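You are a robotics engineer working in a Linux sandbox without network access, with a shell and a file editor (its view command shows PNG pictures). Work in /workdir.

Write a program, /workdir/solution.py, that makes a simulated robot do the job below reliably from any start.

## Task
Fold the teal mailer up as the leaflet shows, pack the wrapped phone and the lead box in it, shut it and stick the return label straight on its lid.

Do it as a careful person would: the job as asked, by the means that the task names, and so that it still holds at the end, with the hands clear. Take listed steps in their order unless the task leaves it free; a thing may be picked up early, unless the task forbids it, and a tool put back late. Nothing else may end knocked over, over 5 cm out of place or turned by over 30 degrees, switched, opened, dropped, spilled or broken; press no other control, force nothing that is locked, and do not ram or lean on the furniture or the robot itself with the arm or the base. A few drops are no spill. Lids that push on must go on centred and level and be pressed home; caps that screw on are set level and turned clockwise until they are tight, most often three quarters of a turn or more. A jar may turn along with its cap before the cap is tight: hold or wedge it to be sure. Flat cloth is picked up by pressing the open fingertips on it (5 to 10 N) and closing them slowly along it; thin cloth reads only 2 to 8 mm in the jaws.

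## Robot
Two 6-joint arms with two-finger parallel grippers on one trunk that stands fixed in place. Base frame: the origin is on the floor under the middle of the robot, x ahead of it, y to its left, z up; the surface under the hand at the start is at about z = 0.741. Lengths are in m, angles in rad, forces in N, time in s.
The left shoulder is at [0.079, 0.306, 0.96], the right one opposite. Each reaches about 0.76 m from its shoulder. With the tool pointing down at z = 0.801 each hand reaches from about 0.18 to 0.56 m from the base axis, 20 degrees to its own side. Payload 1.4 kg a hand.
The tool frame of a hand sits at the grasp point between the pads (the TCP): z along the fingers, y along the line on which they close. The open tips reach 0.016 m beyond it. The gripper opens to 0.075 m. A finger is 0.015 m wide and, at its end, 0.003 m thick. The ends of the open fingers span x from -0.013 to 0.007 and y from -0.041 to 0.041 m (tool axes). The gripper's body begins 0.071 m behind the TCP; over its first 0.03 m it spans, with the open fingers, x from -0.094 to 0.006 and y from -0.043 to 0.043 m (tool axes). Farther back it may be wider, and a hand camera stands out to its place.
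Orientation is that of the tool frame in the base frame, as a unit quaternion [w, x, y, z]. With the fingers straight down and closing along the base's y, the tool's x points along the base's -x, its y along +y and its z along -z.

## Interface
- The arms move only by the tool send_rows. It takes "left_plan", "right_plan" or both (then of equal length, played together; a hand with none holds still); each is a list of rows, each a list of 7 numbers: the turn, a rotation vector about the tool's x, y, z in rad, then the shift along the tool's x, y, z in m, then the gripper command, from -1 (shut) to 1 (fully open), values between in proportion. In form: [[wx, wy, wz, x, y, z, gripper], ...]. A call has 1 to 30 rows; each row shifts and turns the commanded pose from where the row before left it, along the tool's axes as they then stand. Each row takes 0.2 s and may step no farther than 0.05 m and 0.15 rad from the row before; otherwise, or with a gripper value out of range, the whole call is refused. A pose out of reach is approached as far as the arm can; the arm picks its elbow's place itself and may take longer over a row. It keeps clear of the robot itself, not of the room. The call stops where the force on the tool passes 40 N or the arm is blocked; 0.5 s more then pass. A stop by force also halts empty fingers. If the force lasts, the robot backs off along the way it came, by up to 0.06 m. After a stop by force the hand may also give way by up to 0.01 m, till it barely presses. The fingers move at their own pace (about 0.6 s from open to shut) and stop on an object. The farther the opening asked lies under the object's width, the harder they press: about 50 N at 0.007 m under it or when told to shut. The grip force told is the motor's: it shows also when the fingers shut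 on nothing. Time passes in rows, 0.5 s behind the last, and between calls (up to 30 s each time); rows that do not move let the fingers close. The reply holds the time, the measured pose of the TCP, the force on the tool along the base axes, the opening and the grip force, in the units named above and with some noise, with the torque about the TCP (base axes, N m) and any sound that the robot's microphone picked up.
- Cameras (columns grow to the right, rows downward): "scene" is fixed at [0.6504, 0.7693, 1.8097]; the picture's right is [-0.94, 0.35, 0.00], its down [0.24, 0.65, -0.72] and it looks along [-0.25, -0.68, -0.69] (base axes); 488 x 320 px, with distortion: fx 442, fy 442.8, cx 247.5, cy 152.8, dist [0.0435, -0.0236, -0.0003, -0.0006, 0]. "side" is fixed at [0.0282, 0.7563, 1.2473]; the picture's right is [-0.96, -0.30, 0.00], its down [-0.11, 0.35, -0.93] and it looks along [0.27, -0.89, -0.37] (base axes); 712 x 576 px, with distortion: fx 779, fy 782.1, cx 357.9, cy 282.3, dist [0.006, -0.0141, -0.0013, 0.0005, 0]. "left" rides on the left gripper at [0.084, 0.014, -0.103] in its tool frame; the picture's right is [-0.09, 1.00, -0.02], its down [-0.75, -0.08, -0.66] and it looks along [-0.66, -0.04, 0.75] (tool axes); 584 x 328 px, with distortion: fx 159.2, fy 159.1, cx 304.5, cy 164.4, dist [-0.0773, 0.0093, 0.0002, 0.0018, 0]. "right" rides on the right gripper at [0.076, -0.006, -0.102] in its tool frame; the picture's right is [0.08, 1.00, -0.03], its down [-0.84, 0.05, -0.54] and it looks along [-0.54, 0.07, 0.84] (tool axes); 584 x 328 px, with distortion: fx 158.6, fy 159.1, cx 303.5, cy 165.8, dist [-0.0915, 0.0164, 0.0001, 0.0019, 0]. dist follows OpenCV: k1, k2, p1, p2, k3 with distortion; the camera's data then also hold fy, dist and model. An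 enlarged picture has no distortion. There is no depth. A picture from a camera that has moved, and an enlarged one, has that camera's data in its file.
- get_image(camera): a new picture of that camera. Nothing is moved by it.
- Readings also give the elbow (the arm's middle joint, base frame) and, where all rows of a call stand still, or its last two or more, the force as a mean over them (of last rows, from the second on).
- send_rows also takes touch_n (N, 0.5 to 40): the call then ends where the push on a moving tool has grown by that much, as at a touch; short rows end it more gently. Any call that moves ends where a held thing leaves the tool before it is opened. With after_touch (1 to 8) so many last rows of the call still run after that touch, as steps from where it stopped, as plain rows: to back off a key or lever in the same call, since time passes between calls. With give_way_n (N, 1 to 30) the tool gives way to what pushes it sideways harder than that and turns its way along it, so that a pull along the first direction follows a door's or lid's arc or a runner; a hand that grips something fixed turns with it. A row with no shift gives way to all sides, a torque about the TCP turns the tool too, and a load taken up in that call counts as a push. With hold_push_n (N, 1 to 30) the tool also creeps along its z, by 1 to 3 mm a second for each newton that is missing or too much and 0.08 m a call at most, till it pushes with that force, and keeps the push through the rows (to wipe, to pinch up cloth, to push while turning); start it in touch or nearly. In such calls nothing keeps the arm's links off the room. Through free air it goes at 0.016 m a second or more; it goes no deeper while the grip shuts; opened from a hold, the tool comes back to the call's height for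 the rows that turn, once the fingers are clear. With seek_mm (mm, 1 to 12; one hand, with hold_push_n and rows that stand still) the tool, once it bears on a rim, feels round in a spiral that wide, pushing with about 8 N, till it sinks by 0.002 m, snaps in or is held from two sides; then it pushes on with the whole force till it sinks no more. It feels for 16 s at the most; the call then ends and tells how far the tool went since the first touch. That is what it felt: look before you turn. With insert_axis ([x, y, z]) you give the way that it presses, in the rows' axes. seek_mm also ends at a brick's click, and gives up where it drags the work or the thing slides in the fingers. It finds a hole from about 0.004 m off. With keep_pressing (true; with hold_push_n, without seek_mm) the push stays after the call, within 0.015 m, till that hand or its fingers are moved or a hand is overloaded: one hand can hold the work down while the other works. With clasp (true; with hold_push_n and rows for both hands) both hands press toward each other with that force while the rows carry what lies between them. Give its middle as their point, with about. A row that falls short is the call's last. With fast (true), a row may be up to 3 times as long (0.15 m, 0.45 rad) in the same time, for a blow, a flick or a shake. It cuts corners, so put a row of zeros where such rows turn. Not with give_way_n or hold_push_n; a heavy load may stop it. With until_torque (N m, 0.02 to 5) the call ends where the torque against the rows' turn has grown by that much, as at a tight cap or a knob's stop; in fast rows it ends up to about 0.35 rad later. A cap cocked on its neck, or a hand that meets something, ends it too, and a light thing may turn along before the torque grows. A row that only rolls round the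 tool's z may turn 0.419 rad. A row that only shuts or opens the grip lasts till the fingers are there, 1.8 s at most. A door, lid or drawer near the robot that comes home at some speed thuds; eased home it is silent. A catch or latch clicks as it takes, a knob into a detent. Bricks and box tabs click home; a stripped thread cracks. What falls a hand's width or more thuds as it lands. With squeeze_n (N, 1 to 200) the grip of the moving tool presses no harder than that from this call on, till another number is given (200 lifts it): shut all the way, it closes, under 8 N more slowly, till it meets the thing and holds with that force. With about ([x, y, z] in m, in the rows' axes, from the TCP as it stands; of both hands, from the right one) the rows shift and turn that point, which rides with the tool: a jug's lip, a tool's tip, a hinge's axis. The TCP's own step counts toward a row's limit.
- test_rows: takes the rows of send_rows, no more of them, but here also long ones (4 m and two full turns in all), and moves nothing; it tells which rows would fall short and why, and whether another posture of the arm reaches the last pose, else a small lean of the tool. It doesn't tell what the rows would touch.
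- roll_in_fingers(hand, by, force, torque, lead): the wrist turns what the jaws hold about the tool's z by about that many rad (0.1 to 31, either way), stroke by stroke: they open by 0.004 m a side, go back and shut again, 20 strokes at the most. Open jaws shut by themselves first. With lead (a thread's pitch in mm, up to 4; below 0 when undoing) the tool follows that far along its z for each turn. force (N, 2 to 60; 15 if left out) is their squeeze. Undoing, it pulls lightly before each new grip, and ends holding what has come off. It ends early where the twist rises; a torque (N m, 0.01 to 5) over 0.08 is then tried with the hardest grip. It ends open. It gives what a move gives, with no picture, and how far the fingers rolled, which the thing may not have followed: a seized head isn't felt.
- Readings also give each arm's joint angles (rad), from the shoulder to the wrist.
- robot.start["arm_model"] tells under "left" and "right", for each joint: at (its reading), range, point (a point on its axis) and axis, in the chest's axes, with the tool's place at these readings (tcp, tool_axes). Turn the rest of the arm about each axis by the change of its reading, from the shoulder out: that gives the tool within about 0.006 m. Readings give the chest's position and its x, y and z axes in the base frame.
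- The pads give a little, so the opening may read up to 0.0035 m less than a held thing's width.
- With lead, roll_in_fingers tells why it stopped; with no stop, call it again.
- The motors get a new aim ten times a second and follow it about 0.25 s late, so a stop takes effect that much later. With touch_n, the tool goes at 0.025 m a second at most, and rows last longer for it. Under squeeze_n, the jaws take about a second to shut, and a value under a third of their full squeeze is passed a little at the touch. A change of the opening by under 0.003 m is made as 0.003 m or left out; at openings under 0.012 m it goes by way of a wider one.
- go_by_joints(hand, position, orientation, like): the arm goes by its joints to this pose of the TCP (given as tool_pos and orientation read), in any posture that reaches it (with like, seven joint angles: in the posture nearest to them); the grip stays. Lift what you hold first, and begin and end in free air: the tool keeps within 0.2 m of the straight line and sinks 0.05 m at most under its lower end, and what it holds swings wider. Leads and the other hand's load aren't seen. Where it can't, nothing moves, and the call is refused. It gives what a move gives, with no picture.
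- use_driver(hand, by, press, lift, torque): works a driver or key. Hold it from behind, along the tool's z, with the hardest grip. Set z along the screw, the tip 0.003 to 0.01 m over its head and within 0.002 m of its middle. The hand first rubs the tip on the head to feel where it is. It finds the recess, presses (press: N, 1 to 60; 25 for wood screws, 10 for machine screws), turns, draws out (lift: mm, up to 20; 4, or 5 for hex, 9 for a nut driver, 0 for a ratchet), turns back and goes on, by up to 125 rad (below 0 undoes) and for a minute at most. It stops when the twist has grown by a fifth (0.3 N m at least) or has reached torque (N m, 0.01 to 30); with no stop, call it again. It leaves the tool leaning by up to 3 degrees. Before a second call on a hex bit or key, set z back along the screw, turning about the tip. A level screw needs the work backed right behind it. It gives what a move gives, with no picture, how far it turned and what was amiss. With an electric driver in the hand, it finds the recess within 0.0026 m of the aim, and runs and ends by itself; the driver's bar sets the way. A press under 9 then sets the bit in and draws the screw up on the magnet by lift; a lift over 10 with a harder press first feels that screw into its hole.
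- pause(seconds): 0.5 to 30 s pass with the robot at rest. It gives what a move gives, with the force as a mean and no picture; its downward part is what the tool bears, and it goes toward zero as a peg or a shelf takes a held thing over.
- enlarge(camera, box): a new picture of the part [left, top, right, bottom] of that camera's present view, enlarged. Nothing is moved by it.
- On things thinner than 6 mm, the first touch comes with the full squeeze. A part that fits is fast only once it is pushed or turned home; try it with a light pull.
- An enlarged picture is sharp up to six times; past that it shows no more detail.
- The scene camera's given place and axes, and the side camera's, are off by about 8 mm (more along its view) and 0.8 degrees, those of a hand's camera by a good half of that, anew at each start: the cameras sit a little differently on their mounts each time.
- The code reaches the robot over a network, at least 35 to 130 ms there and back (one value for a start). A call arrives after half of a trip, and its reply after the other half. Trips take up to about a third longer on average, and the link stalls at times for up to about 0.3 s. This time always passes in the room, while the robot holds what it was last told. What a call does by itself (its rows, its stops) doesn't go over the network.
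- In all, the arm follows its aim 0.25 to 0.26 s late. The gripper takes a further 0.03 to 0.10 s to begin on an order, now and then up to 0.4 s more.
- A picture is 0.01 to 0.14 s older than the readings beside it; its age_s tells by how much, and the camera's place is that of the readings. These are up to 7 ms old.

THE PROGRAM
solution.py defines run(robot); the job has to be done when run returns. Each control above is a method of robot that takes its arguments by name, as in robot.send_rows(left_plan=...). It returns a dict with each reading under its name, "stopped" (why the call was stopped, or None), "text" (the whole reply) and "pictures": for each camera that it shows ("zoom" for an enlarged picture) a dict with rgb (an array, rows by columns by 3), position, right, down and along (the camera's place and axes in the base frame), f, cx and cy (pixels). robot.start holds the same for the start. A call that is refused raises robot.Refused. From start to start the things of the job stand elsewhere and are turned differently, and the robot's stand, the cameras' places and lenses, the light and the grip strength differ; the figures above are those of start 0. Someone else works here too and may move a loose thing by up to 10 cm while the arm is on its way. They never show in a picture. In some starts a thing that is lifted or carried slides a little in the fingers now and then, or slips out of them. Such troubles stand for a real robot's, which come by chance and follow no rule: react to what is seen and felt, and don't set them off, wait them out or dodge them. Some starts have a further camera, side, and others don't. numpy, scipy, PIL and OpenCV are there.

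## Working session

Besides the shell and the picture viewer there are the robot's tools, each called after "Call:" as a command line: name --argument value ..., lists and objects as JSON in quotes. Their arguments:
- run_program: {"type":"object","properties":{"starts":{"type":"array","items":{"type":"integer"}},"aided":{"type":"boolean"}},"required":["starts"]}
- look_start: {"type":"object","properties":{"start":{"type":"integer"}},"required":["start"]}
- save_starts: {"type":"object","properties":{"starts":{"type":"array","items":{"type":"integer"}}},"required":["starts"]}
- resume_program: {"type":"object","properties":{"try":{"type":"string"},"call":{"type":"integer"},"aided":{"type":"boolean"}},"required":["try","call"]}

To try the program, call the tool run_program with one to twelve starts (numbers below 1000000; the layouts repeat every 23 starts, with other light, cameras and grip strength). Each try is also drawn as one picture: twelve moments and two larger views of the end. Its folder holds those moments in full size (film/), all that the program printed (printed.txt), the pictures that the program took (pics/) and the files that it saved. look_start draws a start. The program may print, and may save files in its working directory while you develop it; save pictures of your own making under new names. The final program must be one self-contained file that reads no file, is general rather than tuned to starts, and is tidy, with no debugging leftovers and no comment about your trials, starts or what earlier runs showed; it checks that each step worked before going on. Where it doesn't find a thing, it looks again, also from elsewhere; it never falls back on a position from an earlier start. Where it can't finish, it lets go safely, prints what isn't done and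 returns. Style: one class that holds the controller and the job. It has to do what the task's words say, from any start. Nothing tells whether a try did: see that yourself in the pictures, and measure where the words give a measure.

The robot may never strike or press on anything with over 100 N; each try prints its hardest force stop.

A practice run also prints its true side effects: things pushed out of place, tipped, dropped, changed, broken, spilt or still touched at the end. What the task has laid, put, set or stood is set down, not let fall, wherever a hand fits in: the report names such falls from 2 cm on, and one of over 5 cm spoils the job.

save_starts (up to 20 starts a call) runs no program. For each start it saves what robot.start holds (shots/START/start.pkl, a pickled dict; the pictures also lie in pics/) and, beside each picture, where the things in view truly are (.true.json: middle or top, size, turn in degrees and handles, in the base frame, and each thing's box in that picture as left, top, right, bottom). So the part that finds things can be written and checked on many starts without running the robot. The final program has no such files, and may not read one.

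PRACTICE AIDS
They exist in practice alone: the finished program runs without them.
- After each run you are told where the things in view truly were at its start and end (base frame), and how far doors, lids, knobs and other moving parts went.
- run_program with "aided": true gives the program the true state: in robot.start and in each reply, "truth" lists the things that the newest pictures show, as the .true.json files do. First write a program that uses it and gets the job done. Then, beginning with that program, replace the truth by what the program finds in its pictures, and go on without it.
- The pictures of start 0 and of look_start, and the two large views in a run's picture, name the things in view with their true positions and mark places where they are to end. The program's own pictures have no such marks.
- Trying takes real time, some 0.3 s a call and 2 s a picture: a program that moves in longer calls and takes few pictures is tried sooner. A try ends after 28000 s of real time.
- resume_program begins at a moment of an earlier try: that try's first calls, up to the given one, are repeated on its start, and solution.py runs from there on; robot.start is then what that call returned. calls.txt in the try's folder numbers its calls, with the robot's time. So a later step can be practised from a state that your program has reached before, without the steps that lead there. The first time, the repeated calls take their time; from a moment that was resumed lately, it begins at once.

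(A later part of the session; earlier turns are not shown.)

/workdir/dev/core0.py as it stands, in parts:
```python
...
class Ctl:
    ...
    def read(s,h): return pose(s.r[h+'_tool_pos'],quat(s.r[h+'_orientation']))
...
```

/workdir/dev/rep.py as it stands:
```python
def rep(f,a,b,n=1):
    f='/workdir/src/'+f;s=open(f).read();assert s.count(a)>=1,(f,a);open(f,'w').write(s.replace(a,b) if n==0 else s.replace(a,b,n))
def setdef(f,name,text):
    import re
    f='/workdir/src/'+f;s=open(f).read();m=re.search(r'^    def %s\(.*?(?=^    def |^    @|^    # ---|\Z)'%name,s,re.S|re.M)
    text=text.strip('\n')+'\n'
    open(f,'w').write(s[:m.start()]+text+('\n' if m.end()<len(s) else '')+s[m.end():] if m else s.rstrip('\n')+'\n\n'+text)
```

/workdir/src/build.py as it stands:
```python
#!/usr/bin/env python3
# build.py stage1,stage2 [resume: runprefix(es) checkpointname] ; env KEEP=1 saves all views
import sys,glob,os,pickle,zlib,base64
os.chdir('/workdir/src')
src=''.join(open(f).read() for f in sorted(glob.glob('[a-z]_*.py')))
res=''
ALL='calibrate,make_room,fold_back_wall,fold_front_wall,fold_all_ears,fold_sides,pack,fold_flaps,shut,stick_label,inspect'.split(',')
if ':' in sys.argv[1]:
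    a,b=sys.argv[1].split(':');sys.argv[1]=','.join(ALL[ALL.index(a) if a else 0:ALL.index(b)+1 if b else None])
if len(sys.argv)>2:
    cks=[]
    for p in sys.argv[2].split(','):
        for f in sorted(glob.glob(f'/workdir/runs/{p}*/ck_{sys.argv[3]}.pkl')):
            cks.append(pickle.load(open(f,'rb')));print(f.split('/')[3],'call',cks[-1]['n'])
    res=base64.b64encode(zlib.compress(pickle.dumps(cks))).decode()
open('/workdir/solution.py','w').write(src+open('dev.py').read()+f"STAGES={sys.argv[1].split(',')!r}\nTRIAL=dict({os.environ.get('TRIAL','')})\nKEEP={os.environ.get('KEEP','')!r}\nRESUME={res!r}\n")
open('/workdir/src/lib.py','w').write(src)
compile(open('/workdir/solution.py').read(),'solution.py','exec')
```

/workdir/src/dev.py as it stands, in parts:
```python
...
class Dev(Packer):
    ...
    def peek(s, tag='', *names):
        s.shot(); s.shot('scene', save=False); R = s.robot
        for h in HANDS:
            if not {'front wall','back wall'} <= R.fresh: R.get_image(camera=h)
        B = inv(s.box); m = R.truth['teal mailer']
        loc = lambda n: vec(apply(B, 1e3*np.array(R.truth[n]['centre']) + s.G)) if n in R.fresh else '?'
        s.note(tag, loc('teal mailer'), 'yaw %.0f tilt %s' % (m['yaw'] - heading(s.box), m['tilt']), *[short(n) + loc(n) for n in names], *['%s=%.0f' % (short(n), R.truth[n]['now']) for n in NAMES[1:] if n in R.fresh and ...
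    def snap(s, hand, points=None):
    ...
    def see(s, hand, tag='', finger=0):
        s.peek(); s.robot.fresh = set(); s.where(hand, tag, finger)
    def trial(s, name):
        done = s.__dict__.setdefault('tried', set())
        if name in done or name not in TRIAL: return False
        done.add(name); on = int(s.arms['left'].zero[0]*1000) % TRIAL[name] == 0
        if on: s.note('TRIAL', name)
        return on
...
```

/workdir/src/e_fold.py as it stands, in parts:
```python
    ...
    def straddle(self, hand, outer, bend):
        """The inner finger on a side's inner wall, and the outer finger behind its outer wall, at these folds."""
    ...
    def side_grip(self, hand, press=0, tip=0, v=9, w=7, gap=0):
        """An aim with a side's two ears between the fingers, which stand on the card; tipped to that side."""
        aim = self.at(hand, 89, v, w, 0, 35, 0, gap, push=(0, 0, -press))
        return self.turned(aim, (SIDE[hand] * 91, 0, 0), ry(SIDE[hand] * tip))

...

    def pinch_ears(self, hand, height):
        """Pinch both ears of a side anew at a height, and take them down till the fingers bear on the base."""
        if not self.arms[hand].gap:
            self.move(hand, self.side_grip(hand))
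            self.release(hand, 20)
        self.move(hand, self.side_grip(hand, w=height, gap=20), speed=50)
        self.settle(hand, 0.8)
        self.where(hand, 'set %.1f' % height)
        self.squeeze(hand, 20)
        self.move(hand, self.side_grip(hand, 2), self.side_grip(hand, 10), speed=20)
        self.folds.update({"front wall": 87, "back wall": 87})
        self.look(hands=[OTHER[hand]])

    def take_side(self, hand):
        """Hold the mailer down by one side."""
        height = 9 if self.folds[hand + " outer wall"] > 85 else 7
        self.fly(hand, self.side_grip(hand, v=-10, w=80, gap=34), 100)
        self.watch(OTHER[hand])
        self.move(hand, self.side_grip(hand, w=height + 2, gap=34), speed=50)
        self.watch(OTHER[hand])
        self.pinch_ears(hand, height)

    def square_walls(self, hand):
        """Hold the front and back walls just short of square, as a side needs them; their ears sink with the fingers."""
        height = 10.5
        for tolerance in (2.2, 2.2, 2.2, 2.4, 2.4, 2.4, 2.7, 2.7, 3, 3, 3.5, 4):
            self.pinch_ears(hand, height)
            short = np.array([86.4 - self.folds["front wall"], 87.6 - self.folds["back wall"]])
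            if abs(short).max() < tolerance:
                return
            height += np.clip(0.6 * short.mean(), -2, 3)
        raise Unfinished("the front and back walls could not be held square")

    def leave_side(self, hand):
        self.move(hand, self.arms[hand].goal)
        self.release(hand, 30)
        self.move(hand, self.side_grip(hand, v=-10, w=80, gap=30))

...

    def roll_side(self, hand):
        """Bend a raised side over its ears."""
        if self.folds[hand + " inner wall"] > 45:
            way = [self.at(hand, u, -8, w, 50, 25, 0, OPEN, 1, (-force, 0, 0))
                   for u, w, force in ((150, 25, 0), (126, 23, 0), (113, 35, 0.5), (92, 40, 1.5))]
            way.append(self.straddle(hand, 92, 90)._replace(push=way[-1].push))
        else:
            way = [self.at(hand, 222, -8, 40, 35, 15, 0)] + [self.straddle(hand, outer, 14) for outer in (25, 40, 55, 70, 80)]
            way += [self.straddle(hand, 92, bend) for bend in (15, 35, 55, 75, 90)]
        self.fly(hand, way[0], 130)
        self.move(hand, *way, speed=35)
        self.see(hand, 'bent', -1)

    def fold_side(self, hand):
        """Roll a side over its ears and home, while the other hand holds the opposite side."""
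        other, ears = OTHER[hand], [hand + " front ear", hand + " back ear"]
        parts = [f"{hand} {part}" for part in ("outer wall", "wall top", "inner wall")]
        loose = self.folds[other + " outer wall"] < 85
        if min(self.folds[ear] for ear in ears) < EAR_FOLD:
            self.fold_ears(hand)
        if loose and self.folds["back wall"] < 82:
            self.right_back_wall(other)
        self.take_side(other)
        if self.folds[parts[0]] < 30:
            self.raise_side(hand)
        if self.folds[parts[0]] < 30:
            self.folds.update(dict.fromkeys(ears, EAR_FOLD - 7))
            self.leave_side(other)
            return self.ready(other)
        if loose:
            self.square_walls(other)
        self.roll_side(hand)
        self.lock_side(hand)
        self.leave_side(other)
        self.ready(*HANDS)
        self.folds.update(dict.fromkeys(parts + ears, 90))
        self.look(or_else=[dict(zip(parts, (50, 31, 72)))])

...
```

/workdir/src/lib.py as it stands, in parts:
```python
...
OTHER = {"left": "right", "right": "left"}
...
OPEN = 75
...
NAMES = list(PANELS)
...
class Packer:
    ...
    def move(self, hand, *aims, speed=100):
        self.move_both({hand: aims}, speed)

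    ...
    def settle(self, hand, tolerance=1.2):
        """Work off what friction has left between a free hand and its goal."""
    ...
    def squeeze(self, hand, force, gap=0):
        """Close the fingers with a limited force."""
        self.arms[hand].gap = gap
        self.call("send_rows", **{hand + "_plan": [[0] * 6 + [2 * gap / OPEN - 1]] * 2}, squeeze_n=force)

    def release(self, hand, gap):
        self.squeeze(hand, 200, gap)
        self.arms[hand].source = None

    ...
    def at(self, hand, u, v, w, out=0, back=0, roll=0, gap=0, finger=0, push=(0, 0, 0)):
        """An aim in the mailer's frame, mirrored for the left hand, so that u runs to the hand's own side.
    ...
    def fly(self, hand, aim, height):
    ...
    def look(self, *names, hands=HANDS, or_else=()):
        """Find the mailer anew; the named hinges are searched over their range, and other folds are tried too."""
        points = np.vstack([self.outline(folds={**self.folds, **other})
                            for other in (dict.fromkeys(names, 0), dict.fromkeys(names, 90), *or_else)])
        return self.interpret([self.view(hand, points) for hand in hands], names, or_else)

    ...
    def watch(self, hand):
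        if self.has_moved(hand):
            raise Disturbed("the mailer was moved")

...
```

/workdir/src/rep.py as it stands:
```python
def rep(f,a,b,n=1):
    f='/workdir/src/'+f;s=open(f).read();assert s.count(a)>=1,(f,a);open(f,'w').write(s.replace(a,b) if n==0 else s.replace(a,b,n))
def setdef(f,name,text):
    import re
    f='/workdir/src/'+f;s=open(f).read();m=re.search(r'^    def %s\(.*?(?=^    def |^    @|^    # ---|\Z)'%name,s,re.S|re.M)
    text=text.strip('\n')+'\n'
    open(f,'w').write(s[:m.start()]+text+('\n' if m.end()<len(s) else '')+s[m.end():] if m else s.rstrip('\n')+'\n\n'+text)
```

```bash
cd /workdir; for s in 24 26 30; do dev/S 112_start$s fold_all_ears fold_sides . 150 | grep -v "watch" | sed -n '1p;/raised/,$p' | head -34 | sed -E 's/look [0-9]+ //; s/ gap [0-9.]+//'; done
```

```text
# 112_start24
[388] raised l (77.7,-8.0,94.3) miss (-0,-0,-3) F (4,3,-1) 
[392] 0.67 [432. 103.] -92.3 fw=80(82) bw=83(83) low=45 rfe=82(90)
[397] set 10.5 r (88.8,9.0,11.2) miss (-0,0,1) F (-0,-1,-2) fw=82 bw=82 rfe=85 rbe=87
[400] 0.65 [432. 106.] -92.7 fw=82(84) bw=86(86)
[407] set 12.3 r (93.0,4.4,7.9) miss (4,-5,-4) F (-4,3,-1) fw=82 bw=84 rfe=85 rbe=87
[410] 0.66 [433. 107.] -93.0 fw=82(84) bw=86(85)
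[417] set 14.1 r (91.8,6.2,11.6) miss (3,-3,-3) F (2,-2,1) fw=82 bw=84 rfe=85 rbe=87
[420] 0.62 [433. 108.] -93.3 fw=83(86) bw=87(87) rfe=82(90)
[424] set 15.3 r (86.9,7.3,14.7) miss (-2,-2,-1) F (-2,1,-1) fw=82 bw=84 rfe=85 rbe=87
[427] 0.61 [434. 112.] -93.6 err [1. 4.] 0.4 fw=81(83) bw=85(84) rfe=82(89)
[434] set 17.8 r (86.8,8.3,19.0) miss (-2,-1,1) F (1,-1,2) fw=82 bw=84 rfe=85 rbe=87
[437] 0.57 [436. 117.] -93.9 fw=83(86) bw=87(87) rfe=82(90)
[444] set 19.3 r (88.9,7.4,18.3) miss (-0,-2,-1) F (3,-1,1) fw=82 bw=84 rfe=85 rbe=87
[447] 0.56 [439. 120.] -93.3 fw=82(85) bw=86(86) rfe=82(91)
[452] set 21.0 r (89.0,9.1,21.1) miss (0,0,0) F (-0,-0,-2) fw=82 bw=84 rfe=85 rbe=87
[455] 0.57 [445. 124.] -93.8 fw=81(84) bw=86(86) rfe=82(90)
[462] set 22.8 r (94.3,5.4,17.1) miss (5,-4,-6) F (-4,3,-1) fw=82 bw=84 rfe=85 rbe=87
[465] 0.56 [449. 126.] -92.5 err [1. 4.] 0.5 fw=80(82) bw=84(84)
[472] set 25.7 r (94.7,5.1,19.8) miss (6,-4,-6) F (-1,1,0) fw=82 bw=83 rfe=85 rbe=87
[475] 0.53 [456. 125.] -91.9 err [1. 4.] 0.1 fw=86(88) bw=84(84) rfe=82(91)
[482] set 26.9 r (89.5,10.4,27.5) miss (1,1,1) F (3,-3,1) fw=82 bw=82 rfe=85 rbe=76
[485] 0.51 [463. 127.] -92.6 fw=89(92) bw=82(82) rfe=82(94) rbe=86(76)
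[492] set 27.8 r (87.0,10.2,28.4) miss (-2,1,1) F (-2,2,-1) fw=82 bw=82 rfe=85 rbe=70
[495] 0.51 [463. 127.] -92.0 fw=89(92) bw=81(82) rfe=82(94) rbe=86(70)
[502] set 28.7 r (88.6,10.1,30.3) miss (-0,1,2) F (3,-2,1) fw=82 bw=81 rfe=85 rbe=70
[505] 0.53 [452. 130.] -98.8 err [1. 4.] 0.2 fw=80(82) bw=80(80) rbe=86(67)
[505] FAILED Unfinished('the front and back walls could not be held square') [('<genexpr>', 2079), ('attempt', 1839), ('fold_sides', 1886), ('insist',
# 112_start26
[383] raised l (79.7,-8.5,95.4) miss (2,-1,-2) F (2,2,-1) 
[387] 0.62 [436.  79.] -93.3 fw=84(85) bw=81(81) low=45
[394] set 10.5 r (89.4,8.4,9.9) miss (0,-1,-1) F (-3,3,-3) fw=85 bw=81 rfe=89 rbe=87
[397] 0.62 [437.  79.] -93.6 fw=84(85) bw=81(81)
[404] set 13.3 r (86.6,10.2,13.6) miss (-2,1,0) F (2,-1,0) fw=85 bw=82 rfe=89 rbe=87
[407] 0.60 [439.  83.] -94.1 fw=84(85) bw=82(82)
[414] set 15.7 r (87.4,7.8,16.6) miss (-2,-1,1) F (-1,-1,-2) fw=85 bw=82 rfe=89 rbe=87
[417] 0.60 [441.  86.] -95.0 fw=89(90) bw=88(88)
[424] set 15.0 r (88.6,7.7,14.5) miss (-0,-1,-0) F (-4,3,-2) fw=85 bw=84 rfe=89 rbe=87
[427] 0.55 [444.  88.] -95.2 fw=86(87) bw=86(86)
[434]  (2,1,0) yaw 0 fw=92 low=90 lwt=73 liw=20
[434] bent l (45.0,-4.9,63.1) miss (-2,3,4) F (0,-0,2) 
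[443]  (2,1,0) yaw 0 fw=91 low=90 lwt=74 liw=107
[443] down l (89.0,-8.4,10.1) miss (-2,-6,-8) F (-1,-1,12) 
[451]  (2,1,0) yaw 0 fw=91 low=90 lwt=74 liw=106
[451] down l (88.3,-8.7,9.2) miss (-3,-7,-9) F (0,1,15) 
[459]  (2,1,0) yaw 0 fw=91 low=90 lwt=74 liw=106
[459] down l (91.0,-12.6,5.7) miss (-0,-11,-12) F (-1,1,21) 
[473] 0.49 [443.  87.] -95.3 fw=83 bw=82 lwt=31(43) liw=72(63)
[475] 0.66 [446.  87.] -95.3 fw=83(85) bw=83(84) lwt=31(43)
[477] 0.56 [446.  86.] -95.3 fw=83(85) bw=83(84) lwt=31(43) liw=72(63)
[482] set 7.0 r (89.4,8.0,5.9) miss (0,-1,-1) F (1,-1,1) fw=85 bw=84 lwt=43 liw=63 rfe=89 rbe=87
[485] 0.57 [446.  87.] -95.6 fw=83(85) bw=83(84) lwt=31(43) liw=72(63)
[492] set 10.5 r (88.1,10.8,10.4) miss (-1,2,-0) F (-1,1,-2) fw=85 bw=84 lwt=43 liw=63 rfe=89 rbe=87
[495] 0.54 [455.  91.] -99.1 fw=84(85) bw=84(84) lwt=31(43) liw=72(62)
[502] set 12.3 r (87.9,9.0,12.2) miss (-1,0,-0) F (-2,1,-2) fw=85 bw=84 lwt=43 liw=62 rfe=89 rbe=87
[505] 0.58 [458.  94.] -100.1 fw=85(86) bw=85(85) lwt=31(43) liw=72(62)
[512] set 13.7 r (88.1,7.9,13.7) miss (-1,-1,-0) F (2,-1,1) fw=85 bw=84 lwt=42 liw=62 rfe=89 rbe=87
[515] 0.59 [460.  95.] -101.3 fw=87(89) bw=87(88) lwt=31(42) liw=72(62)
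[521]  (1,0,0) yaw 0 fw=92 low=90 lwt=42 liw=62
[521] bent l (43.4,-9.8,58.3) miss (-3,-2,-1) F (2,2,-2) 
[530]  (2,0,0) yaw 0 fw=91 low=90 lwt=70 liw=110
[530] down l (88.6,-8.1,11.7) miss (-2,-6,-6) F (-0,0,14) 
# 112_start30
[394] raised l (81.5,-7.8,93.8) miss (3,0,-3) F (3,3,-1) 
[398] 0.67 [433.  97.] -91.3 fw=85(86) bw=83(84) low=45
[405] set 10.5 r (89.8,10.3,10.3) miss (1,1,-0) F (1,-1,0) fw=84 bw=83 rfe=88 rbe=86
[408] 0.68 [435.  96.] -92.5 fw=83(85) bw=83(84)
[415] set 12.6 r (90.8,10.1,13.5) miss (2,1,1) F (-1,-0,-2) fw=84 bw=84 rfe=88 rbe=86
[418] 0.69 [437.  93.] -93.6 fw=84(85) bw=84(85)
[425] set 14.5 r (91.0,8.2,12.1) miss (2,-1,-2) F (2,-1,1) fw=84 bw=84 rfe=88 rbe=86
[428] 0.65 [438.  91.] -94.8 fw=90(92) bw=90(90)
[435] set 12.6 r (85.7,11.3,15.2) miss (-3,2,3) F (-2,0,-2) fw=84 bw=84 rfe=88 rbe=86
[438] 0.64 [439.  93.] -95.7 fw=84(86) bw=86(86)
[445]  (1,2,0) yaw -0 lfe=90 lW=-6 low=90 lwt=22 liw=67
[445] bent l (47.0,-2.8,67.4) miss (0,6,8) F (0,1,2) 
[455]  (1,2,0) yaw -0 fw=91 lfe=90 low=90 lwt=55 liw=125
[455] down l (91.1,-11.7,8.9) miss (0,-10,-9) F (-0,0,13) 
[463]  (1,2,0) yaw -0 fw=91 lfe=90 low=90 lwt=55 liw=125
[463] down l (90.7,-13.6,7.5) miss (-0,-12,-11) F (-1,1,17) 
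[471]  (1,2,0) yaw -0 fw=91 lfe=90 low=90 lwt=55 liw=125
[471] down l (92.4,-17.7,2.9) miss (1,-16,-15) F (-1,2,23) 
[485] 0.63 [438.  92.] -95.5 fw=83 bw=83
[487] 0.72 [438.  90.] -95.7 fw=83(84) bw=82(83)
[489] 0.62 [438.  90.] -95.6 fw=83(84) bw=82(83)
[494] set 7.0 r (90.2,7.9,4.6) miss (1,-1,-2) F (0,-1,2) fw=84 bw=83 lwt=30 liw=74 rfe=88 rbe=86
[497] 0.62 [439.  89.] -96.3 fw=83(85) bw=83(84)
[504] set 10.5 r (90.5,10.3,10.7) miss (2,1,0) F (2,-4,1) fw=84 bw=83 lwt=30 liw=74 rfe=88 rbe=86
[507] 0.62 [441.  86.] -97.5 fw=87(89) bw=87(88)
[513]  (0,1,0) yaw -0 fw=89 low=90
[513] bent l (44.2,-8.3,60.9) miss (-2,-0,1) F (2,2,-2) 
[522]  (0,1,0) yaw -0 fw=89 low=90 lwt=56 liw=124
[522] down l (92.2,-8.7,8.8) miss (1,-7,-9) F (-1,1,10) 
[530]  (0,1,0) yaw -0 fw=89 low=90 lwt=56 liw=124
[530] down l (92.7,-10.0,6.7) miss (2,-8,-11) F (-2,3,11) 
[538]  (-0,2,0) yaw -0 fw=89 low=90 lwt=56 liw=124
[538] down l (94.1,-15.1,2.1) miss (3,-13,-16) F (-2,0,21) 
```

```bash
cd /workdir; dev/M 112 2 620 30:445 26:434; grep -h -B1 "bent l" runs/11[12]_start*/out.txt | grep -v "^--" | sed -E 's/ t[0-9]+ c[0-9]+//; s/tilt 0//; s/rot [0-9]+//' | paste - - | sed -E 's/\[[0-9]+\] //g; s/\t/ /' | cut -c1-150
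```

```text
 (5,-0,0) yaw -1  fw=86 lwt=26 rfe=90 bent l (47.0,-11.9,55.2) miss (1,-4,-4)  F (1,1,2) gap 55.0 
 (3,-1,0) yaw -1  fw=86 lbe=78 lwt=29 bent l (47.3,-11.5,55.4) miss (1,-4,-4)  F (1,-1,1) gap 55.2 
 (4,-0,0) yaw -0  fw=87 lbe=78 low=6 lwt=30 bent l (47.9,-11.1,56.3) miss (2,-4,-3)  F (0,3,-2) gap 55.0 
 (4,-1,0) yaw 0  fw=85 lbe=77 lwt=30 bent l (46.8,-9.8,56.6) miss (1,-2,-3)  F (0,0,2) gap 55.2 
 (4,2,0) yaw 0  fw=92 lwt=30 rfe=90 rbe=90 bent l (45.0,-10.5,57.6) miss (-1,-3,-2)  F (-0,0,2) gap 55.2 
 (4,-2,0) yaw -0  fw=90 lbe=76 lwt=31 rfe=90 rbe=90 bent l (44.9,-11.0,58.6) miss (-1,-3,-1)  F (1,2,-1) gap 55.0 
 (3,-1,0) yaw 0  fw=86 lbe=76 lwt=32 rfe=89 rbe=89 bent l (45.5,-11.9,54.9) miss (-1,-4,-4)  F (2,-1,2) gap 55.0 
 (6,-0,0) yaw 1  fw=88 lbe=71 lwt=33 rfe=90 rbe=90 bent l (45.2,-10.7,57.9) miss (-1,-3,-2)  F (1,1,1) gap 55.2 
 (1,6,0) yaw -2  fw=86 lfe=90 low=90 lwt=77 liw=13 bent l (45.3,-6.3,64.7) miss (-1,2,5)  F (1,1,2) gap 55.4 
 (3,3,0) yaw -0  fw=85 lfe=90 lbe=90 low=90 lwt=79 liw=12 rfe=90 rbe=90 bent l (43.7,-7.1,62.4) miss (-2,1,2)  F (0,1,2) gap 55.7 
 (5,2,0) yaw 0  fw=83 lfe=91 lbe=94 low=90 lwt=71 liw=24 rfe=92 bent l (42.6,-4.1,63.4) miss (-4,4,4)  F (1,0,3) gap 55.1 
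 (3,-0,0) yaw 0  fw=87 low=88 bent l (42.7,-9.9,56.2) miss (-3,-2,-3)  F (0,3,-1) gap 54.7 
 (3,-1,0) yaw -0  fw=86 low=86 rfe=91 bent l (43.0,-9.6,57.2) miss (-3,-1,-3)  F (1,2,-2) gap 55.1 
 (3,-1,0) yaw -0  fw=85 low=86 rfe=90 bent l (43.4,-8.2,57.8) miss (-3,-0,-2)  F (2,4,-2) gap 55.1 
 (5,-6,0) yaw 1  fw=82 lfe=93 lbe=93 low=90 lwt=71 liw=22 rfe=91 bent l (44.4,-6.1,63.8) miss (-2,2,4)  F (0,0,4) gap 55.1 
 (3,0,0) yaw 0  fw=85 low=90 lwt=39 rfe=88 bent l (43.8,-9.6,59.9) miss (-3,-2,0)  F (2,3,-1) gap 54.5 
 (3,-0,0) yaw 1  fw=85 low=90 lwt=37 rfe=86 bent l (45.2,-7.6,60.2) miss (-1,1,1)  F (4,2,-1) gap 54.8 
 (4,-1,0) yaw 1  fw=86 low=89 lwt=38 rfe=89 bent l (42.6,-9.5,60.7) miss (-4,-1,1)  F (2,2,-1) gap 55.1 
 (4,0,0) yaw -0  fw=84 lfe=92 lbe=95 low=91 lwt=66 liw=28 bent l (43.9,-5.1,62.7) miss (-2,3,3)  F (-1,1,3) gap 55.0 
 (3,-1,0) yaw -1  fw=85 low=90 bent l (43.8,-9.0,58.9) miss (-3,-1,-1)  F (1,3,-2) gap 54.8 
 (2,-1,0) yaw 0  fw=90 low=90 bent l (43.4,-10.6,58.3) miss (-3,-3,-1)  F (2,3,-2) gap 54.5 
 (13,-2,0) yaw 0  fw=89 low=76 bent l (40.7,-11.4,59.2) miss (-6,-3,-1)  F (0,2,-2) gap 54.2 
 (5,2,0) yaw 0  lfe=90 low=90 lwt=74 liw=13 rbe=91 bent l (44.2,-6.5,65.2) miss (-2,2,5)  F (0,1,3) gap 55.6 
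 (4,3,0) yaw -1  fw=89 lfe=90 lbe=90 low=90 lwt=78 liw=12 rbe=90 bent l (42.5,-6.5,63.0) miss (-3,2,3)  F (0,-0,3) gap 55.4 
 (4,1,0) yaw -2  fw=79 lfe=102 lbe=102 low=92 lwt=68 liw=20 rbe=89 bent l (45.5,-4.6,64.7) miss (-0,4,5)  F (0,-1,4) gap 55.6 
 (2,1,0) yaw 0  fw=87 low=86 bent l (44.9,-9.5,58.4) miss (-1,-2,-1)  F (2,3,-2) gap 55.3 
 (2,1,0) yaw -0  fw=85 low=85 rbe=89 bent l (46.7,-8.8,59.5) miss (0,-1,0)  F (2,2,-1) gap 54.4 
 (3,1,0) yaw -0  fw=85 low=82 rbe=89 bent l (46.4,-9.8,58.9) miss (0,-2,-1)  F (2,2,-1) gap 55.1 
 (4,1,0) yaw -0  fw=81 lfe=93 lbe=90 low=90 lwt=68 liw=22 rbe=90 bent l (43.6,-4.8,63.9) miss (-2,4,4)  F (2,-0,3) gap 55.5 
 (1,-1,0) yaw 0  fw=87 bw=86 lfe=90 low=90 lwt=82 liw=12 rfe=102 rbe=102 bent l (45.3,-6.2,60.3) miss (-1,2,1)  F (0,0,2) gap 54.0 
 (2,-2,0) yaw 0  fw=90 low=90 lwt=82 liw=12 bent l (44.7,-6.2,60.9) miss (-2,2,1)  F (-0,1,3) gap 53.9 
 (2,1,0) yaw 0  fw=92 low=90 lwt=73 liw=20 bent l (45.0,-4.9,63.1) miss (-2,3,4)  F (0,-0,2) gap 54.0 
 (1,0,0) yaw 0  fw=92 low=90 lwt=42 liw=62 bent l (43.4,-9.8,58.3) miss (-3,-2,-1)  F (2,2,-2) gap 55.2 
 (1,0,0) yaw 0  fw=90 low=90 lwt=43 liw=66 bent l (44.2,-9.1,57.0) miss (-2,-1,-2)  F (3,3,-0) gap 54.8 
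 (12,-0,0) yaw 0  fw=90 low=77 lwt=43 rfe=91 rbe=91 bent l (40.6,-10.2,58.5) miss (-6,-2,-1)  F (1,2,-2) gap 54.4 
 (13,1,0) yaw 0  fw=90 low=74 liw=83 bent l (41.4,-12.2,60.2) miss (-5,-4,0)  F (1,3,-2) gap 55.2 
 (-0,2,0) yaw 1  fw=87 lbe=90 low=90 lwt=80 liw=12 bent l (46.3,-5.8,61.9) miss (-0,2,2)  F (0,1,3) gap 54.0 
 (1,2,0) yaw -0  lfe=90 lW=-6 low=90 lwt=22 liw=67 bent l (47.0,-2.8,67.4) miss (0,6,8)  F (0,1,2) gap 53.9 
 (0,1,0) yaw -0  fw=89 low=90 bent l (44.2,-8.3,60.9) miss (-2,-0,1)  F (2,2,-2) gap 55.3 
 (0,0,0) yaw -0  fw=90 low=90 bent l (44.2,-8.4,59.9) miss (-2,-0,0)  F (2,3,-1) gap 55.3 
 (-0,1,0) yaw -1  fw=91 low=84 bent l (48.1,-8.8,59.6) miss (2,-1,0)  F (3,3,-1) gap 54.9 
 (2,1,0) yaw -0  fw=87 low=87 bent l (44.6,-10.6,60.8) miss (-2,-3,1)  F (2,2,-2) gap 55.3 
 (-2,2,0) yaw 1  fw=89 lfe=90 low=90 lwt=82 liw=12 bent l (44.7,-7.1,61.0) miss (-2,1,2)  F (-1,1,3) gap 54.0 
 (0,1,0) yaw 0  fw=88 low=90 lwt=81 liw=12 bent l (44.9,-6.9,61.1) miss (-1,1,1)  F (-0,1,2) gap 55.5 
 (1,-1,0) yaw 1  low=90 lwt=78 liw=12 bent l (46.5,-5.4,63.0) miss (-0,3,3)  F (0,3,0) gap 54.0 
 (0,-2,0) yaw 1  fw=88 lbe=90 low=90 lwt=81 liw=12 bent l (44.3,-5.9,61.1) miss (-2,2,1)  F (1,0,3) gap 55.4 
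 (2,-0,0) yaw 0  fw=90 lfe=90 lbe=90 low=90 lwt=82 liw=12 rfe=88 bent l (45.8,-6.2,61.1) miss (-1,2,2)  F (1,0,2) gap 54.0 
 (1,1,0) yaw -0  fw=90 lfe=90 low=90 lwt=80 liw=12 bent l (43.5,-7.0,62.1) miss (-2,1,2)  F (2,2,1) gap 55.4 
```

View /workdir/view/a.png

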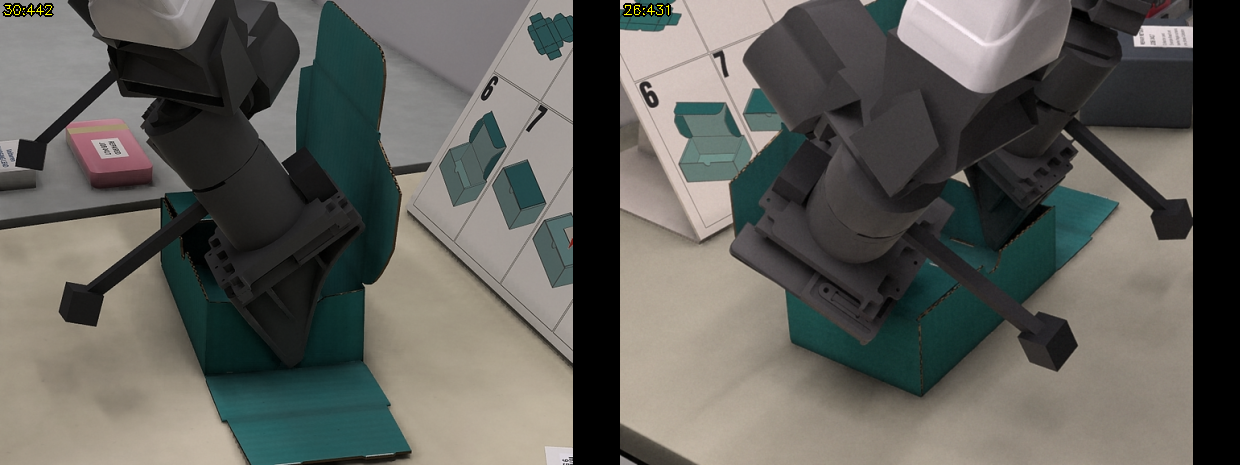

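```bash
cd /workdir/src; mkdir -p ../keep; cp -r . ../keep/src112; python3 - <<'E'
from rep import *
f='e_fold.py'
setdef(f,'square_walls','')
setdef(f,'pinch_ears','')
setdef(f,'take_side','''    def take_side(self, hand):
        """Hold the mailer down by one side."""
        self.fly(hand, self.side_grip(hand, v=-10, w=80, gap=34), 100)
        self.watch(OTHER[hand])
        self.move(hand, self.side_grip(hand, w=11, gap=34), self.side_grip(hand, w=9, gap=20), speed=50)
        self.settle(hand)
        self.watch(OTHER[hand])
        self.squeeze(hand, 15)
        self.move(hand, self.side_grip(hand, 2), self.side_grip(hand, 10), speed=20)
        self.look(hands=[OTHER[hand]])
''')
setdef(f,'roll_side','''    def roll_side(self, hand):
        """Bend a raised side over its ears, and crease its narrow top by closing the fingers round that corner."""
        def jaws(gap, press=0, force=1.5, u=92, w=43):
            return self.at(hand, u, -8, w, 50, 25, 0, gap, 1, (-force, 0, -press))

        if self.folds[hand + " inner wall"] > 45:
            way = [jaws(OPEN, 0, *stage) for stage in ((0, 150, 25), (0, 126, 23), (0.5, 113, 35), ())]
        else:
            way = [self.at(hand, 222, -8, 40, 35, 15, 0)] + [self.straddle(hand, outer, 14) for outer in (25, 40, 55, 70, 80)]
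            way += [self.straddle(hand, 92, bend) for bend in (15, 35, 55)]
        self.fly(hand, way[0], 130)
        self.move(hand, *way, speed=35)
        self.see(hand, 'b55', -1)
        self.move(hand, jaws(48), jaws(30, 2), speed=15)
        self.see(hand, 'j30', -1)
        self.move(hand, jaws(18, 6), speed=15)
        self.see(hand, 'j18', -1)
        self.move(hand, jaws(30, 1), jaws(50), self.straddle(hand, 92, 90)._replace(push=jaws(50).push), speed=30)
        self.see(hand, 'bent', -1)
''')
rep(f,'''        if loose:
            self.square_walls(other)
''','''        if loose:
            self.free_ears(other)
''')
rep(f,'''    def leave_side(self, hand):''','''    def free_ears(self, hand):
        """Hold the mailer down with the fingers astride a side's ears, so that the front and back walls can give."""
        self.move(hand, self.side_grip(hand))
        self.release(hand, 36)
        self.move(hand, self.side_grip(hand, 2, gap=36), self.side_grip(hand, 11, gap=36), speed=20)
        self.look(hands=[OTHER[hand]])

    def leave_side(self, hand):''')
s=open(f).read()
while '\n\n\n' in s: s=s.replace('\n\n\n','\n\n')
open(f,'w').write(s)
rep('dev.py',"> 6 or n in NAMES[1:3])","> 6 or n in NAMES[1:3] or n[-3:] == 'top' and s.folds[n] < 90)")
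E
./build.py fold_sides 112_start26,112_start30,112_start24 fold_all_ears
```

```text
112_start26 call 331
112_start30 call 344
112_start24 call 336
```

Call:
resume_program --try "112_start30" --call 344 --aided true

```text
start 30: the program ran to its end; ended at 796 s after 176 calls; force stops 0; side effects: none; picture: runs/113_start30/film.png
truly, at the start (base frame, m): teal mailer middle [0.333, 0.009, 0.749], turned -100.0 degrees; wrapped phone middle [0.435, 0.205, 0.758], turned -160.0 degrees; teal mailer inside top [0.336, 0.008, 0.75], turned -100.0 degrees; lead box middle [0.236, 0.217, 0.757], turned -21.0 degrees; return label middle [0.515, -0.289, 0.823], turned -116.0 degrees; teal mailer right outer wall middle [0.312, -0.109, 0.749], turned to -0.0 degrees (shut 90.0, open 0.0); teal mailer left inner wall middle [0.364, 0.188, 0.749], turned to 0.0 degrees (shut 90.0, open 0.0); teal mailer right wall top middle [0.306, -0.14, 0.749], turned to -0.0 degrees (shut 90.0, open 0.0); teal mailer left wall top middle [0.359, 0.158, 0.749], turned to -0.0 degrees (shut 90.0, open 0.0); teal mailer right inner wall middle [0.301, -0.171, 0.749], turned to -0.0 degrees (shut 90.0, open 0.0); teal mailer left outer wall middle [0.353, 0.127, 0.749], turned to -0.0 degrees (shut 90.0, open 0.0); teal mailer right front ear middle [0.231, -0.088, 0.749], turned to -0.0 degrees (shut 90.0, open 0.0); teal mailer right back ear middle [0.395, -0.117, 0.749], turned to 0.0 degrees (shut 90.0, open 0.0); teal mailer left front ear middle [0.27, 0.134, 0.749], turned to -0.0 degrees (shut 90.0, open 0.0); teal mailer front wall middle [0.249, 0.023, 0.749], turned to -0.0 degrees (shut 90.0, open 0.0); teal mailer back wall middle [0.416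, -0.006, 0.749], turned to 0.0 degrees (shut 90.0, open 0.0)
truly, at the end (base frame, m): teal mailer middle [0.437, 0.095, 0.749], turned -92.0 degrees; wrapped phone middle [0.406, 0.418, 0.756], turned -92.0 degrees; teal mailer inside top [0.441, 0.095, 0.75], turned -92.0 degrees; lead box middle [0.309, 0.411, 0.757], turned -91.0 degrees; return label middle [0.515, -0.289, 0.823], turned -116.0 degrees; teal mailer left wall top middle [0.44, 0.183, 0.807], turned to 86.1 degrees (shut 90.0, open 0.0); teal mailer right wall top middle [0.434, 0.006, 0.807], turned to 88.1 degrees (shut 90.0, open 0.0); teal mailer left front ear middle [0.408, 0.184, 0.777], turned to 89.5 degrees (shut 90.0, open 0.0); teal mailer left lid wing middle [0.499, 0.197, 0.863], turned to -0.7 degrees (shut 90.0, open 0.0); teal mailer right front ear middle [0.402, 0.007, 0.777], turned to 89.5 degrees (shut 90.0, open 0.0); teal mailer right lid wing middle [0.492, -0.011, 0.863], turned to -0.9 degrees (shut 90.0, open 0.0); teal mailer left outer wall middle [0.44, 0.186, 0.778], turned to 89.5 degrees (shut 90.0, open 0.0); teal mailer left inner wall middle [0.44, 0.181, 0.779], turned to 93.1 degrees (shut 90.0, open 0.0); teal mailer right outer wall middle [0.434, 0.004, 0.778], turned to 89.6 degrees (shut 90.0, open 0.0); teal mailer right inner wall middle [0.434, 0.008, 0.779], turned to 92.3 degrees (shut 90.0, open 0.0); teal mailer left back ear middle [0.472, 0.182, 0.777], turned to 89.5 degrees (shut 90.0, open 0.0)
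truly, parts that move: teal mailer right outer wall turns from 90 (shut) to 0 (open) degrees: -0 at the start, -0 to 90.4 on the way, 89.6 at the end; teal mailer left inner wall turns from 90 (shut) to 0 (open) degrees: 0 at the start, 0 to 106.9 on the way, 93.1 at the end; teal mailer right wall top turns from 90 (shut) to 0 (open) degrees: -0 at the start, -0 to 102.3 on the way, 88.1 at the end; teal mailer left wall top turns from 90 (shut) to 0 (open) degrees: -0 at the start, -0 to 90 on the way, 86.1 at the end; teal mailer right inner wall turns from 90 (shut) to 0 (open) degrees: -0 at the start, -0 to 107.9 on the way, 92.3 at the end; teal mailer left outer wall turns from 90 (shut) to 0 (open) degrees: -0 at the start, -0 to 92.1 on the way, 89.5 at the end; teal mailer right front ear turns from 90 (shut) to 0 (open) degrees: -0 at the start, -14.9 to 151.5 on the way, 89.5 at the end; teal mailer right back ear turns from 90 (shut) to 0 (open) degrees: 0 at the start, -7.6 to 149.2 on the way, 89.5 at the end
```

```bash
cd /workdir; cat > dev/Z <<'E'
#!/bin/bash
# Z run from to [regex]: terse log
/workdir/dev/S "$1" "$2" "$3" "${4:-.}" 400 | grep -v "watch" | sed -E 's/look [0-9]+ //; s/ F \([^)]*\)//; s/rot [0-9]+ //' | awk '/^\[[0-9]+\]  \(/{sub(/^\[[0-9]+\]  /,""); p=$0; next} {print $0, p; p=""}' | cut -c1-${5:-160}
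E
chmod +x dev/Z; dev/Z '113_*' "" ""
```

```text
# 113_start30 
[346] 0.66 [433. 103.] -90.3 fw=83(84) bw=66(65) lfe=80(87) 
[350] 0.53 [434. 103.] -90.3 fw=83(84) bw=66(65) lfe=80(87) 
[354] 0.58 [431. 104.] -89.3 fw=87(89) bw=66(66) lfe=80(87) 
[360] drawn r (88.3,18.9,19.7) miss (-1,0,-10) gap 1.8  (2,0,0) yaw -1 fw=89 bw=92 lfe=87
[373] 0.71 [430. 105.] -89.4 fw=83 bw=81 lfe=80(87) 
[375] 0.76 [431. 104.] -89.6 fw=83(84) bw=81(81) 
[378] 0.66 [431. 104.] -89.6 fw=83(84) bw=81(81) lfe=80(87) 
[381] 0.66 [431. 104.] -90.0 err [-1.  2.] 1.0 fw=86(88) bw=85(85) lfe=80(87) 
[390] raised l (80.2,-8.0,95.1) miss (2,-0,-2) gap 24.1  (5,2,0) yaw -1 lfe=90 low=90 lwt=9 liw=8
[394] 0.67 [432. 100.] -90.4 fw=86(88) bw=85(86) low=45 
[398] 0.67 [434.  97.] -90.8 fw=83(84) bw=83(84) 
[404] b55 l (54.5,-5.8,86.3) miss (0,2,4) gap 51.1  (0,1,0) yaw -0 lfe=93 lbe=93 low=91 lwt=44 liw=14
[409] j30 l (71.7,-4.7,70.2) miss (-1,4,4) gap 30.8  (1,1,0) yaw -0 lfe=108 lbe=106 low=92 lwt=52 liw=10
[414] j18 l (79.4,-4.8,58.5) miss (-1,3,2) gap 18.2  (2,1,0) yaw -0 lfe=107 lbe=106 low=92 lwt=82 liw=8
[419] bent l (44.0,-8.8,61.8) miss (-3,-1,2) gap 53.6  (2,1,0) yaw -0 fw=84 lfe=90 low=90 lwt=82 liw=10
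  !! call 424 t683 ['left_plan']  heard: click, click 
[428] down l (90.4,-13.4,8.2) miss (-1,-11,-10) gap 6.6  (2,2,0) yaw -1 fw=86 lfe=90 low=90 lwt=89 liw=92
[442] 0.65 [435.  99.] -91.0 err [-1.  3.] 1.0 fw=85 bw=87 
[444] 0.66 [435.  99.] -91.0 err [-1.  3.] 1.0 fw=85(87) bw=87(87) 
[448] 0.61 [435.  99.] -91.0 err [-1.  3.] 1.0 fw=85(87) bw=87(87) 
[451] 0.61 [435. 101.] -91.5 fw=85(87) bw=87(87) 
[460] raised r (81.9,-7.8,92.5) miss (4,0,-4) gap 24.1  (2,3,0) yaw -2 row=90 rwt=10 riw=9
[464] 0.56 [439. 100.] -92.1 fw=85(87) bw=87(87) row=46 
[470] b55 r (54.8,-6.7,84.4) miss (1,1,2) gap 51.4  (1,-1,0) yaw -1 row=90 rwt=44 riw=14
[475] j30 r (70.7,-4.9,71.1) miss (-2,3,5) gap 29.7  (-2,-1,0) yaw 0 row=90 rwt=50 riw=10
[480] j18 r (80.5,-6.7,56.4) miss (-1,1,0) gap 15.7  (-2,-1,0) yaw 0 row=88 rwt=100 riw=6
[485] bent r (38.3,-8.5,65.4) miss (-8,-0,5) gap 55.6  (-2,-1,0) yaw 0 fw=87 row=90 rwt=83
[497] down r (88.9,-12.4,13.6) miss (-2,-10,-4) gap 6.3  (-1,-1,0) yaw 0 fw=87 row=90 rwt=88 riw=92
[505] down r (92.5,-16.0,6.3) miss (2,-14,-12) gap 5.9  (-1,-0,0) yaw 0 fw=88 row=90 rwt=88 riw=92
[519] 0.42 [439. 104.] -90.7 err [-0.  3.] 1.3 fw=85 bw=87 
```

```bash
cd /workdir/src; python3 - <<'E'
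from rep import *
f='e_fold.py'
rep(f,"jaws(18, 6)","jaws(15, 6)")
rep(f,"force=1.5, u=92, w=43","force=1, u=92, w=43")
rep(f,'if loose and self.folds["back wall"] < 82:','if loose and self.folds["back wall"] < 82 and not self.trial("skip"):')
E
TRIAL=skip=1 ./build.py fold_sides 112_start26,112_start30,112_start24 fold_all_ears >/dev/null
```

```text
(no output)
```

Call:
resume_program --try "112_start30" --call 344 --aided true

```text
start 30: the program ran to its end; ended at 810 s after 167 calls; force stops 3, the hardest at 72 N; side effects: none; picture: runs/114_start30/film.png
truly, at the start (base frame, m): teal mailer middle [0.333, 0.009, 0.749], turned -100.0 degrees; wrapped phone middle [0.435, 0.205, 0.758], turned -160.0 degrees; teal mailer inside top [0.336, 0.008, 0.75], turned -100.0 degrees; lead box middle [0.236, 0.217, 0.757], turned -21.0 degrees; return label middle [0.515, -0.289, 0.823], turned -116.0 degrees; teal mailer right outer wall middle [0.312, -0.109, 0.749], turned to -0.0 degrees (shut 90.0, open 0.0); teal mailer left inner wall middle [0.364, 0.188, 0.749], turned to 0.0 degrees (shut 90.0, open 0.0); teal mailer right wall top middle [0.306, -0.14, 0.749], turned to -0.0 degrees (shut 90.0, open 0.0); teal mailer left wall top middle [0.359, 0.158, 0.749], turned to -0.0 degrees (shut 90.0, open 0.0); teal mailer right inner wall middle [0.301, -0.171, 0.749], turned to -0.0 degrees (shut 90.0, open 0.0); teal mailer left outer wall middle [0.353, 0.127, 0.749], turned to -0.0 degrees (shut 90.0, open 0.0); teal mailer right front ear middle [0.231, -0.088, 0.749], turned to -0.0 degrees (shut 90.0, open 0.0); teal mailer right back ear middle [0.395, -0.117, 0.749], turned to 0.0 degrees (shut 90.0, open 0.0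); teal mailer left front ear middle [0.27, 0.134, 0.749], turned to -0.0 degrees (shut 90.0, open 0.0); teal mailer front wall middle [0.249, 0.023, 0.749], turned to -0.0 degrees (shut 90.0, open 0.0); teal mailer back wall middle [0.416, -0.006, 0.749], turned to 0.0 degrees (shut 90.0, open 0.0)
truly, at the end (base frame, m): teal mailer middle [0.463, 0.179, 0.749], turned -78.0 degrees; wrapped phone middle [0.406, 0.418, 0.756], turned -92.0 degrees; teal mailer inside top [0.467, 0.18, 0.75], turned -78.0 degrees; lead box middle [0.309, 0.411, 0.757], turned -91.0 degrees; return label middle [0.515, -0.289, 0.823], turned -116.0 degrees; teal mailer left wall top middle [0.44, 0.287, 0.805], turned to 58.9 degrees (shut 90.0, open 0.0); teal mailer right front ear middle [0.448, 0.084, 0.779], turned to 86.6 degrees (shut 90.0, open 0.0); teal mailer right inner wall middle [0.5, 0.0, 0.749], turned to 0.5 degrees (shut 90.0, open 0.0); teal mailer left inner wall middle [0.446, 0.258, 0.81], turned to 46.2 degrees (shut 90.0, open 0.0); teal mailer left front ear middle [0.412, 0.254, 0.779], turned to 101.0 degrees (shut 90.0, open 0.0); teal mailer right wall top middle [0.494, 0.031, 0.749], turned to 0.5 degrees (shut 90.0, open 0.0); teal mailer left outer wall middle [0.442, 0.278, 0.776], turned to 68.2 degrees (shut 90.0, open 0.0); teal mailer right lid wing middle [0.553, 0.091, 0.863], turned to -0.9 degrees (shut 90.0, open 0.0); teal mailer right outer wall middle [0.487, 0.061, 0.749], turned to -0.0 degrees (shut 90.0, open 0.0); teal mailer left lid wing middle [0.51, 0.295, 0.863], turned to -0.5 degrees (shut 90.0, open 0.0); teal mailer right back ear middle [0.515, 0.097, 0.779], turned to 85.3 degrees (shut 90.0, open 0.0)
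truly, parts that move: teal mailer right outer wall turns from 90 (shut) to 0 (open) degrees: -0 at the start, -0 to 8.9 on the way, -0 at the end; teal mailer left inner wall turns from 90 (shut) to 0 (open) degrees: 0 at the start, -44.4 to 84.8 on the way, 46.2 at the end; teal mailer right wall top turns from 90 (shut) to 0 (open) degrees: -0 at the start, -0 to 0.9 on the way, 0.5 at the end; teal mailer left wall top turns from 90 (shut) to 0 (open) degrees: -0 at the start, -0 to 166.7 on the way, 58.9 at the end; teal mailer right inner wall turns from 90 (shut) to 0 (open) degrees: -0 at the start, -0 to 0.9 on the way, 0.5 at the end; teal mailer left outer wall turns from 90 (shut) to 0 (open) degrees: -0 at the start, -0 to 119.9 on the way, 68.2 at the end; teal mailer right front ear turns from 90 (shut) to 0 (open) degrees: -0 at the start, -0 to 95.2 on the way, 86.6 at the end; teal mailer right back ear turns from 90 (shut) to 0 (open) degrees: 0 at the start, 0 to 95.2 on the way, 85.3 at the end
```

```bash
cd /workdir; dev/Z '114_*' "" "" | head -50; grep -c click runs/114*/out.txt
```

```text
# 114_start30 
[344] TRIAL skip 
[346] 0.72 [433. 102.] -90.6 fw=83(84) bw=65(65) lfe=80(87) 
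[350] 0.64 [433. 102.] -90.6 fw=83(84) bw=65(65) lfe=80(87) 
[353] 0.66 [433. 102.] -90.6 fw=84(85) bw=66(67) lfe=80(87) 
[362] raised l (80.6,-8.7,95.7) miss (3,-1,-1) gap 23.8  (6,-1,0) yaw 1 fw=86 lfe=90 low=90 lwt=7 liw=6 rfe=95 rbe=95
[366] 0.66 [431.  97.] -89.3 fw=85(86) bw=68(68) low=45 rfe=85(95) rbe=86(95) 
[370] 0.64 [429.  96.] -88.3 fw=83(84) bw=67(68) 
[376] b55 l (54.5,-5.0,85.8) miss (0,3,3) gap 51.1  (1,1,0) yaw -1 fw=84 lfe=105 lbe=99 low=92 lwt=42 liw=15
[381] j30 l (71.1,-4.7,70.6) miss (-2,4,4) gap 30.8  (2,1,0) yaw -1 fw=82 lfe=120 lbe=106 low=94 lwt=45 liw=11
[386] j18 l (78.8,-5.6,59.9) miss (-4,3,5) gap 15.4  (2,1,0) yaw -1 fw=73 lfe=128 lbe=123 low=102 lwt=35
[391] bent l (41.8,-9.3,64.2) miss (-4,-1,4) gap 56.0  (2,1,0) yaw -1 fw=71 lfe=145 lbe=144 low=113 lwt=45 liw=11
[413] 0.45 [436.  93.] -90.2 fw=75 bw=60 lfe=90(103) lbe=90(103) low=50(60) lwt=31(94) liw=72(-15) 
[415] 0.57 [437.  93.] -90.3 fw=62(67) bw=60(59) lfe=90(103) lbe=90(103) low=50(77) lwt=31(100) liw=72(-15) 
[421] 0.65 [437. 130.] -97.9 fw=79(80) bw=70(69) lfe=90(103) lbe=90(103) low=50(68) lwt=31(77) liw=72(20) 
[421] DISTURBED the mailer was moved 
[430] 0.57 [437. 129.] -97.5 fw=79(80) bw=69 lfe=90(103) lbe=90(103) low=50(68) lwt=31(77) liw=72(20) 
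[432] 0.68 [438. 129.] -97.8 fw=79(80) bw=70(69) lfe=90(103) lbe=90(103) low=50(68) lwt=31(77) liw=72(20) 
[438] 0.30 [446. 196.] -102.2 err [ 5. 28.] -0.2 fw=73(84) bw=79(83) lfe=90(103) lbe=90(103) low=50(68) lwt=31(79) liw=72(25) 
[438] DISTURBED the mailer was moved 
[447] 0.60 [441. 169.] -101.3 fw=82(84) bw=84 lfe=90(103) lbe=90(103) low=50(68) lwt=31(79) liw=72(25) 
[449] 0.73 [442. 169.] -101.4 fw=82(84) bw=84(83) lfe=90(103) lbe=90(103) low=50(68) lwt=31(79) liw=72(25) 
[455] 0.68 [446. 170.] -101.4 fw=90(92) bw=92(92) lfe=90(104) lbe=90(132) low=50(85) lwt=31(40) 
  !! call 458 t730 ['left_plan'] STOP stopped in row 2 (left hand): the force on the tool passed its limit at 72 N (the readings are from after the stop) 
[464] astray left False [ 9.  -0.2 24.1] 
[469] 0.61 [438. 146.] -88.8 fw=77(78) bw=78 lfe=90(103) lbe=90(103) low=50(66) lwt=31(67) liw=72(39) 
[471] 0.71 [438. 145.] -88.8 fw=77(78) bw=79(78) lfe=90(103) lbe=90(103) low=50(66) lwt=31(67) liw=72(39) 
[475] 0.22 [450. 147.] -76.7 err [  8. -39.] 0.3 fw=83(85) bw=85(84) lfe=90(103) lbe=90(105) low=50(67) lwt=31(69) liw=72(42) 
[475] DISTURBED the mailer was moved 
[484] 0.57 [439. 190.] -76.5 fw=83(84) bw=84 lfe=90(103) lbe=90(104) low=50(66) lwt=31(69) liw=72(42) 
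[486] 0.66 [441. 190.] -76.5 fw=82(84) bw=84(84) lfe=90(103) lbe=90(104) low=50(66) lwt=31(69) liw=72(42) 
  !! call 488 t776 ['left_plan'] STOP stopped in row 2 (left hand): the force on the tool passed its limit at 41 N (the readings are from after the stop) 
[488] DISTURBED a hand met something 
[497] 0.50 [452. 188.] -77.0 fw=81 bw=84 lfe=90(101) low=50(68) lwt=31(59) liw=72(46) 
[499] 0.60 [452. 188.] -77.2 fw=83(84) bw=84(84) lfe=90(101) lbe=90(104) low=50(68) lwt=31(59) liw=72(46) 
  !! call 501 t797 ['left_plan'] STOP stopped in row 2 (left hand): the force on the tool passed its limit at 42 N (the readings are from after the stop) 
[501] DISTURBED a hand met something 
[510] 0.61 [463. 187.] -77.7 fw=83 bw=83 lfe=90(101) low=50(68) lwt=31(59) liw=72(46) 
[510] FAILED AssertionError() [] 
0
```

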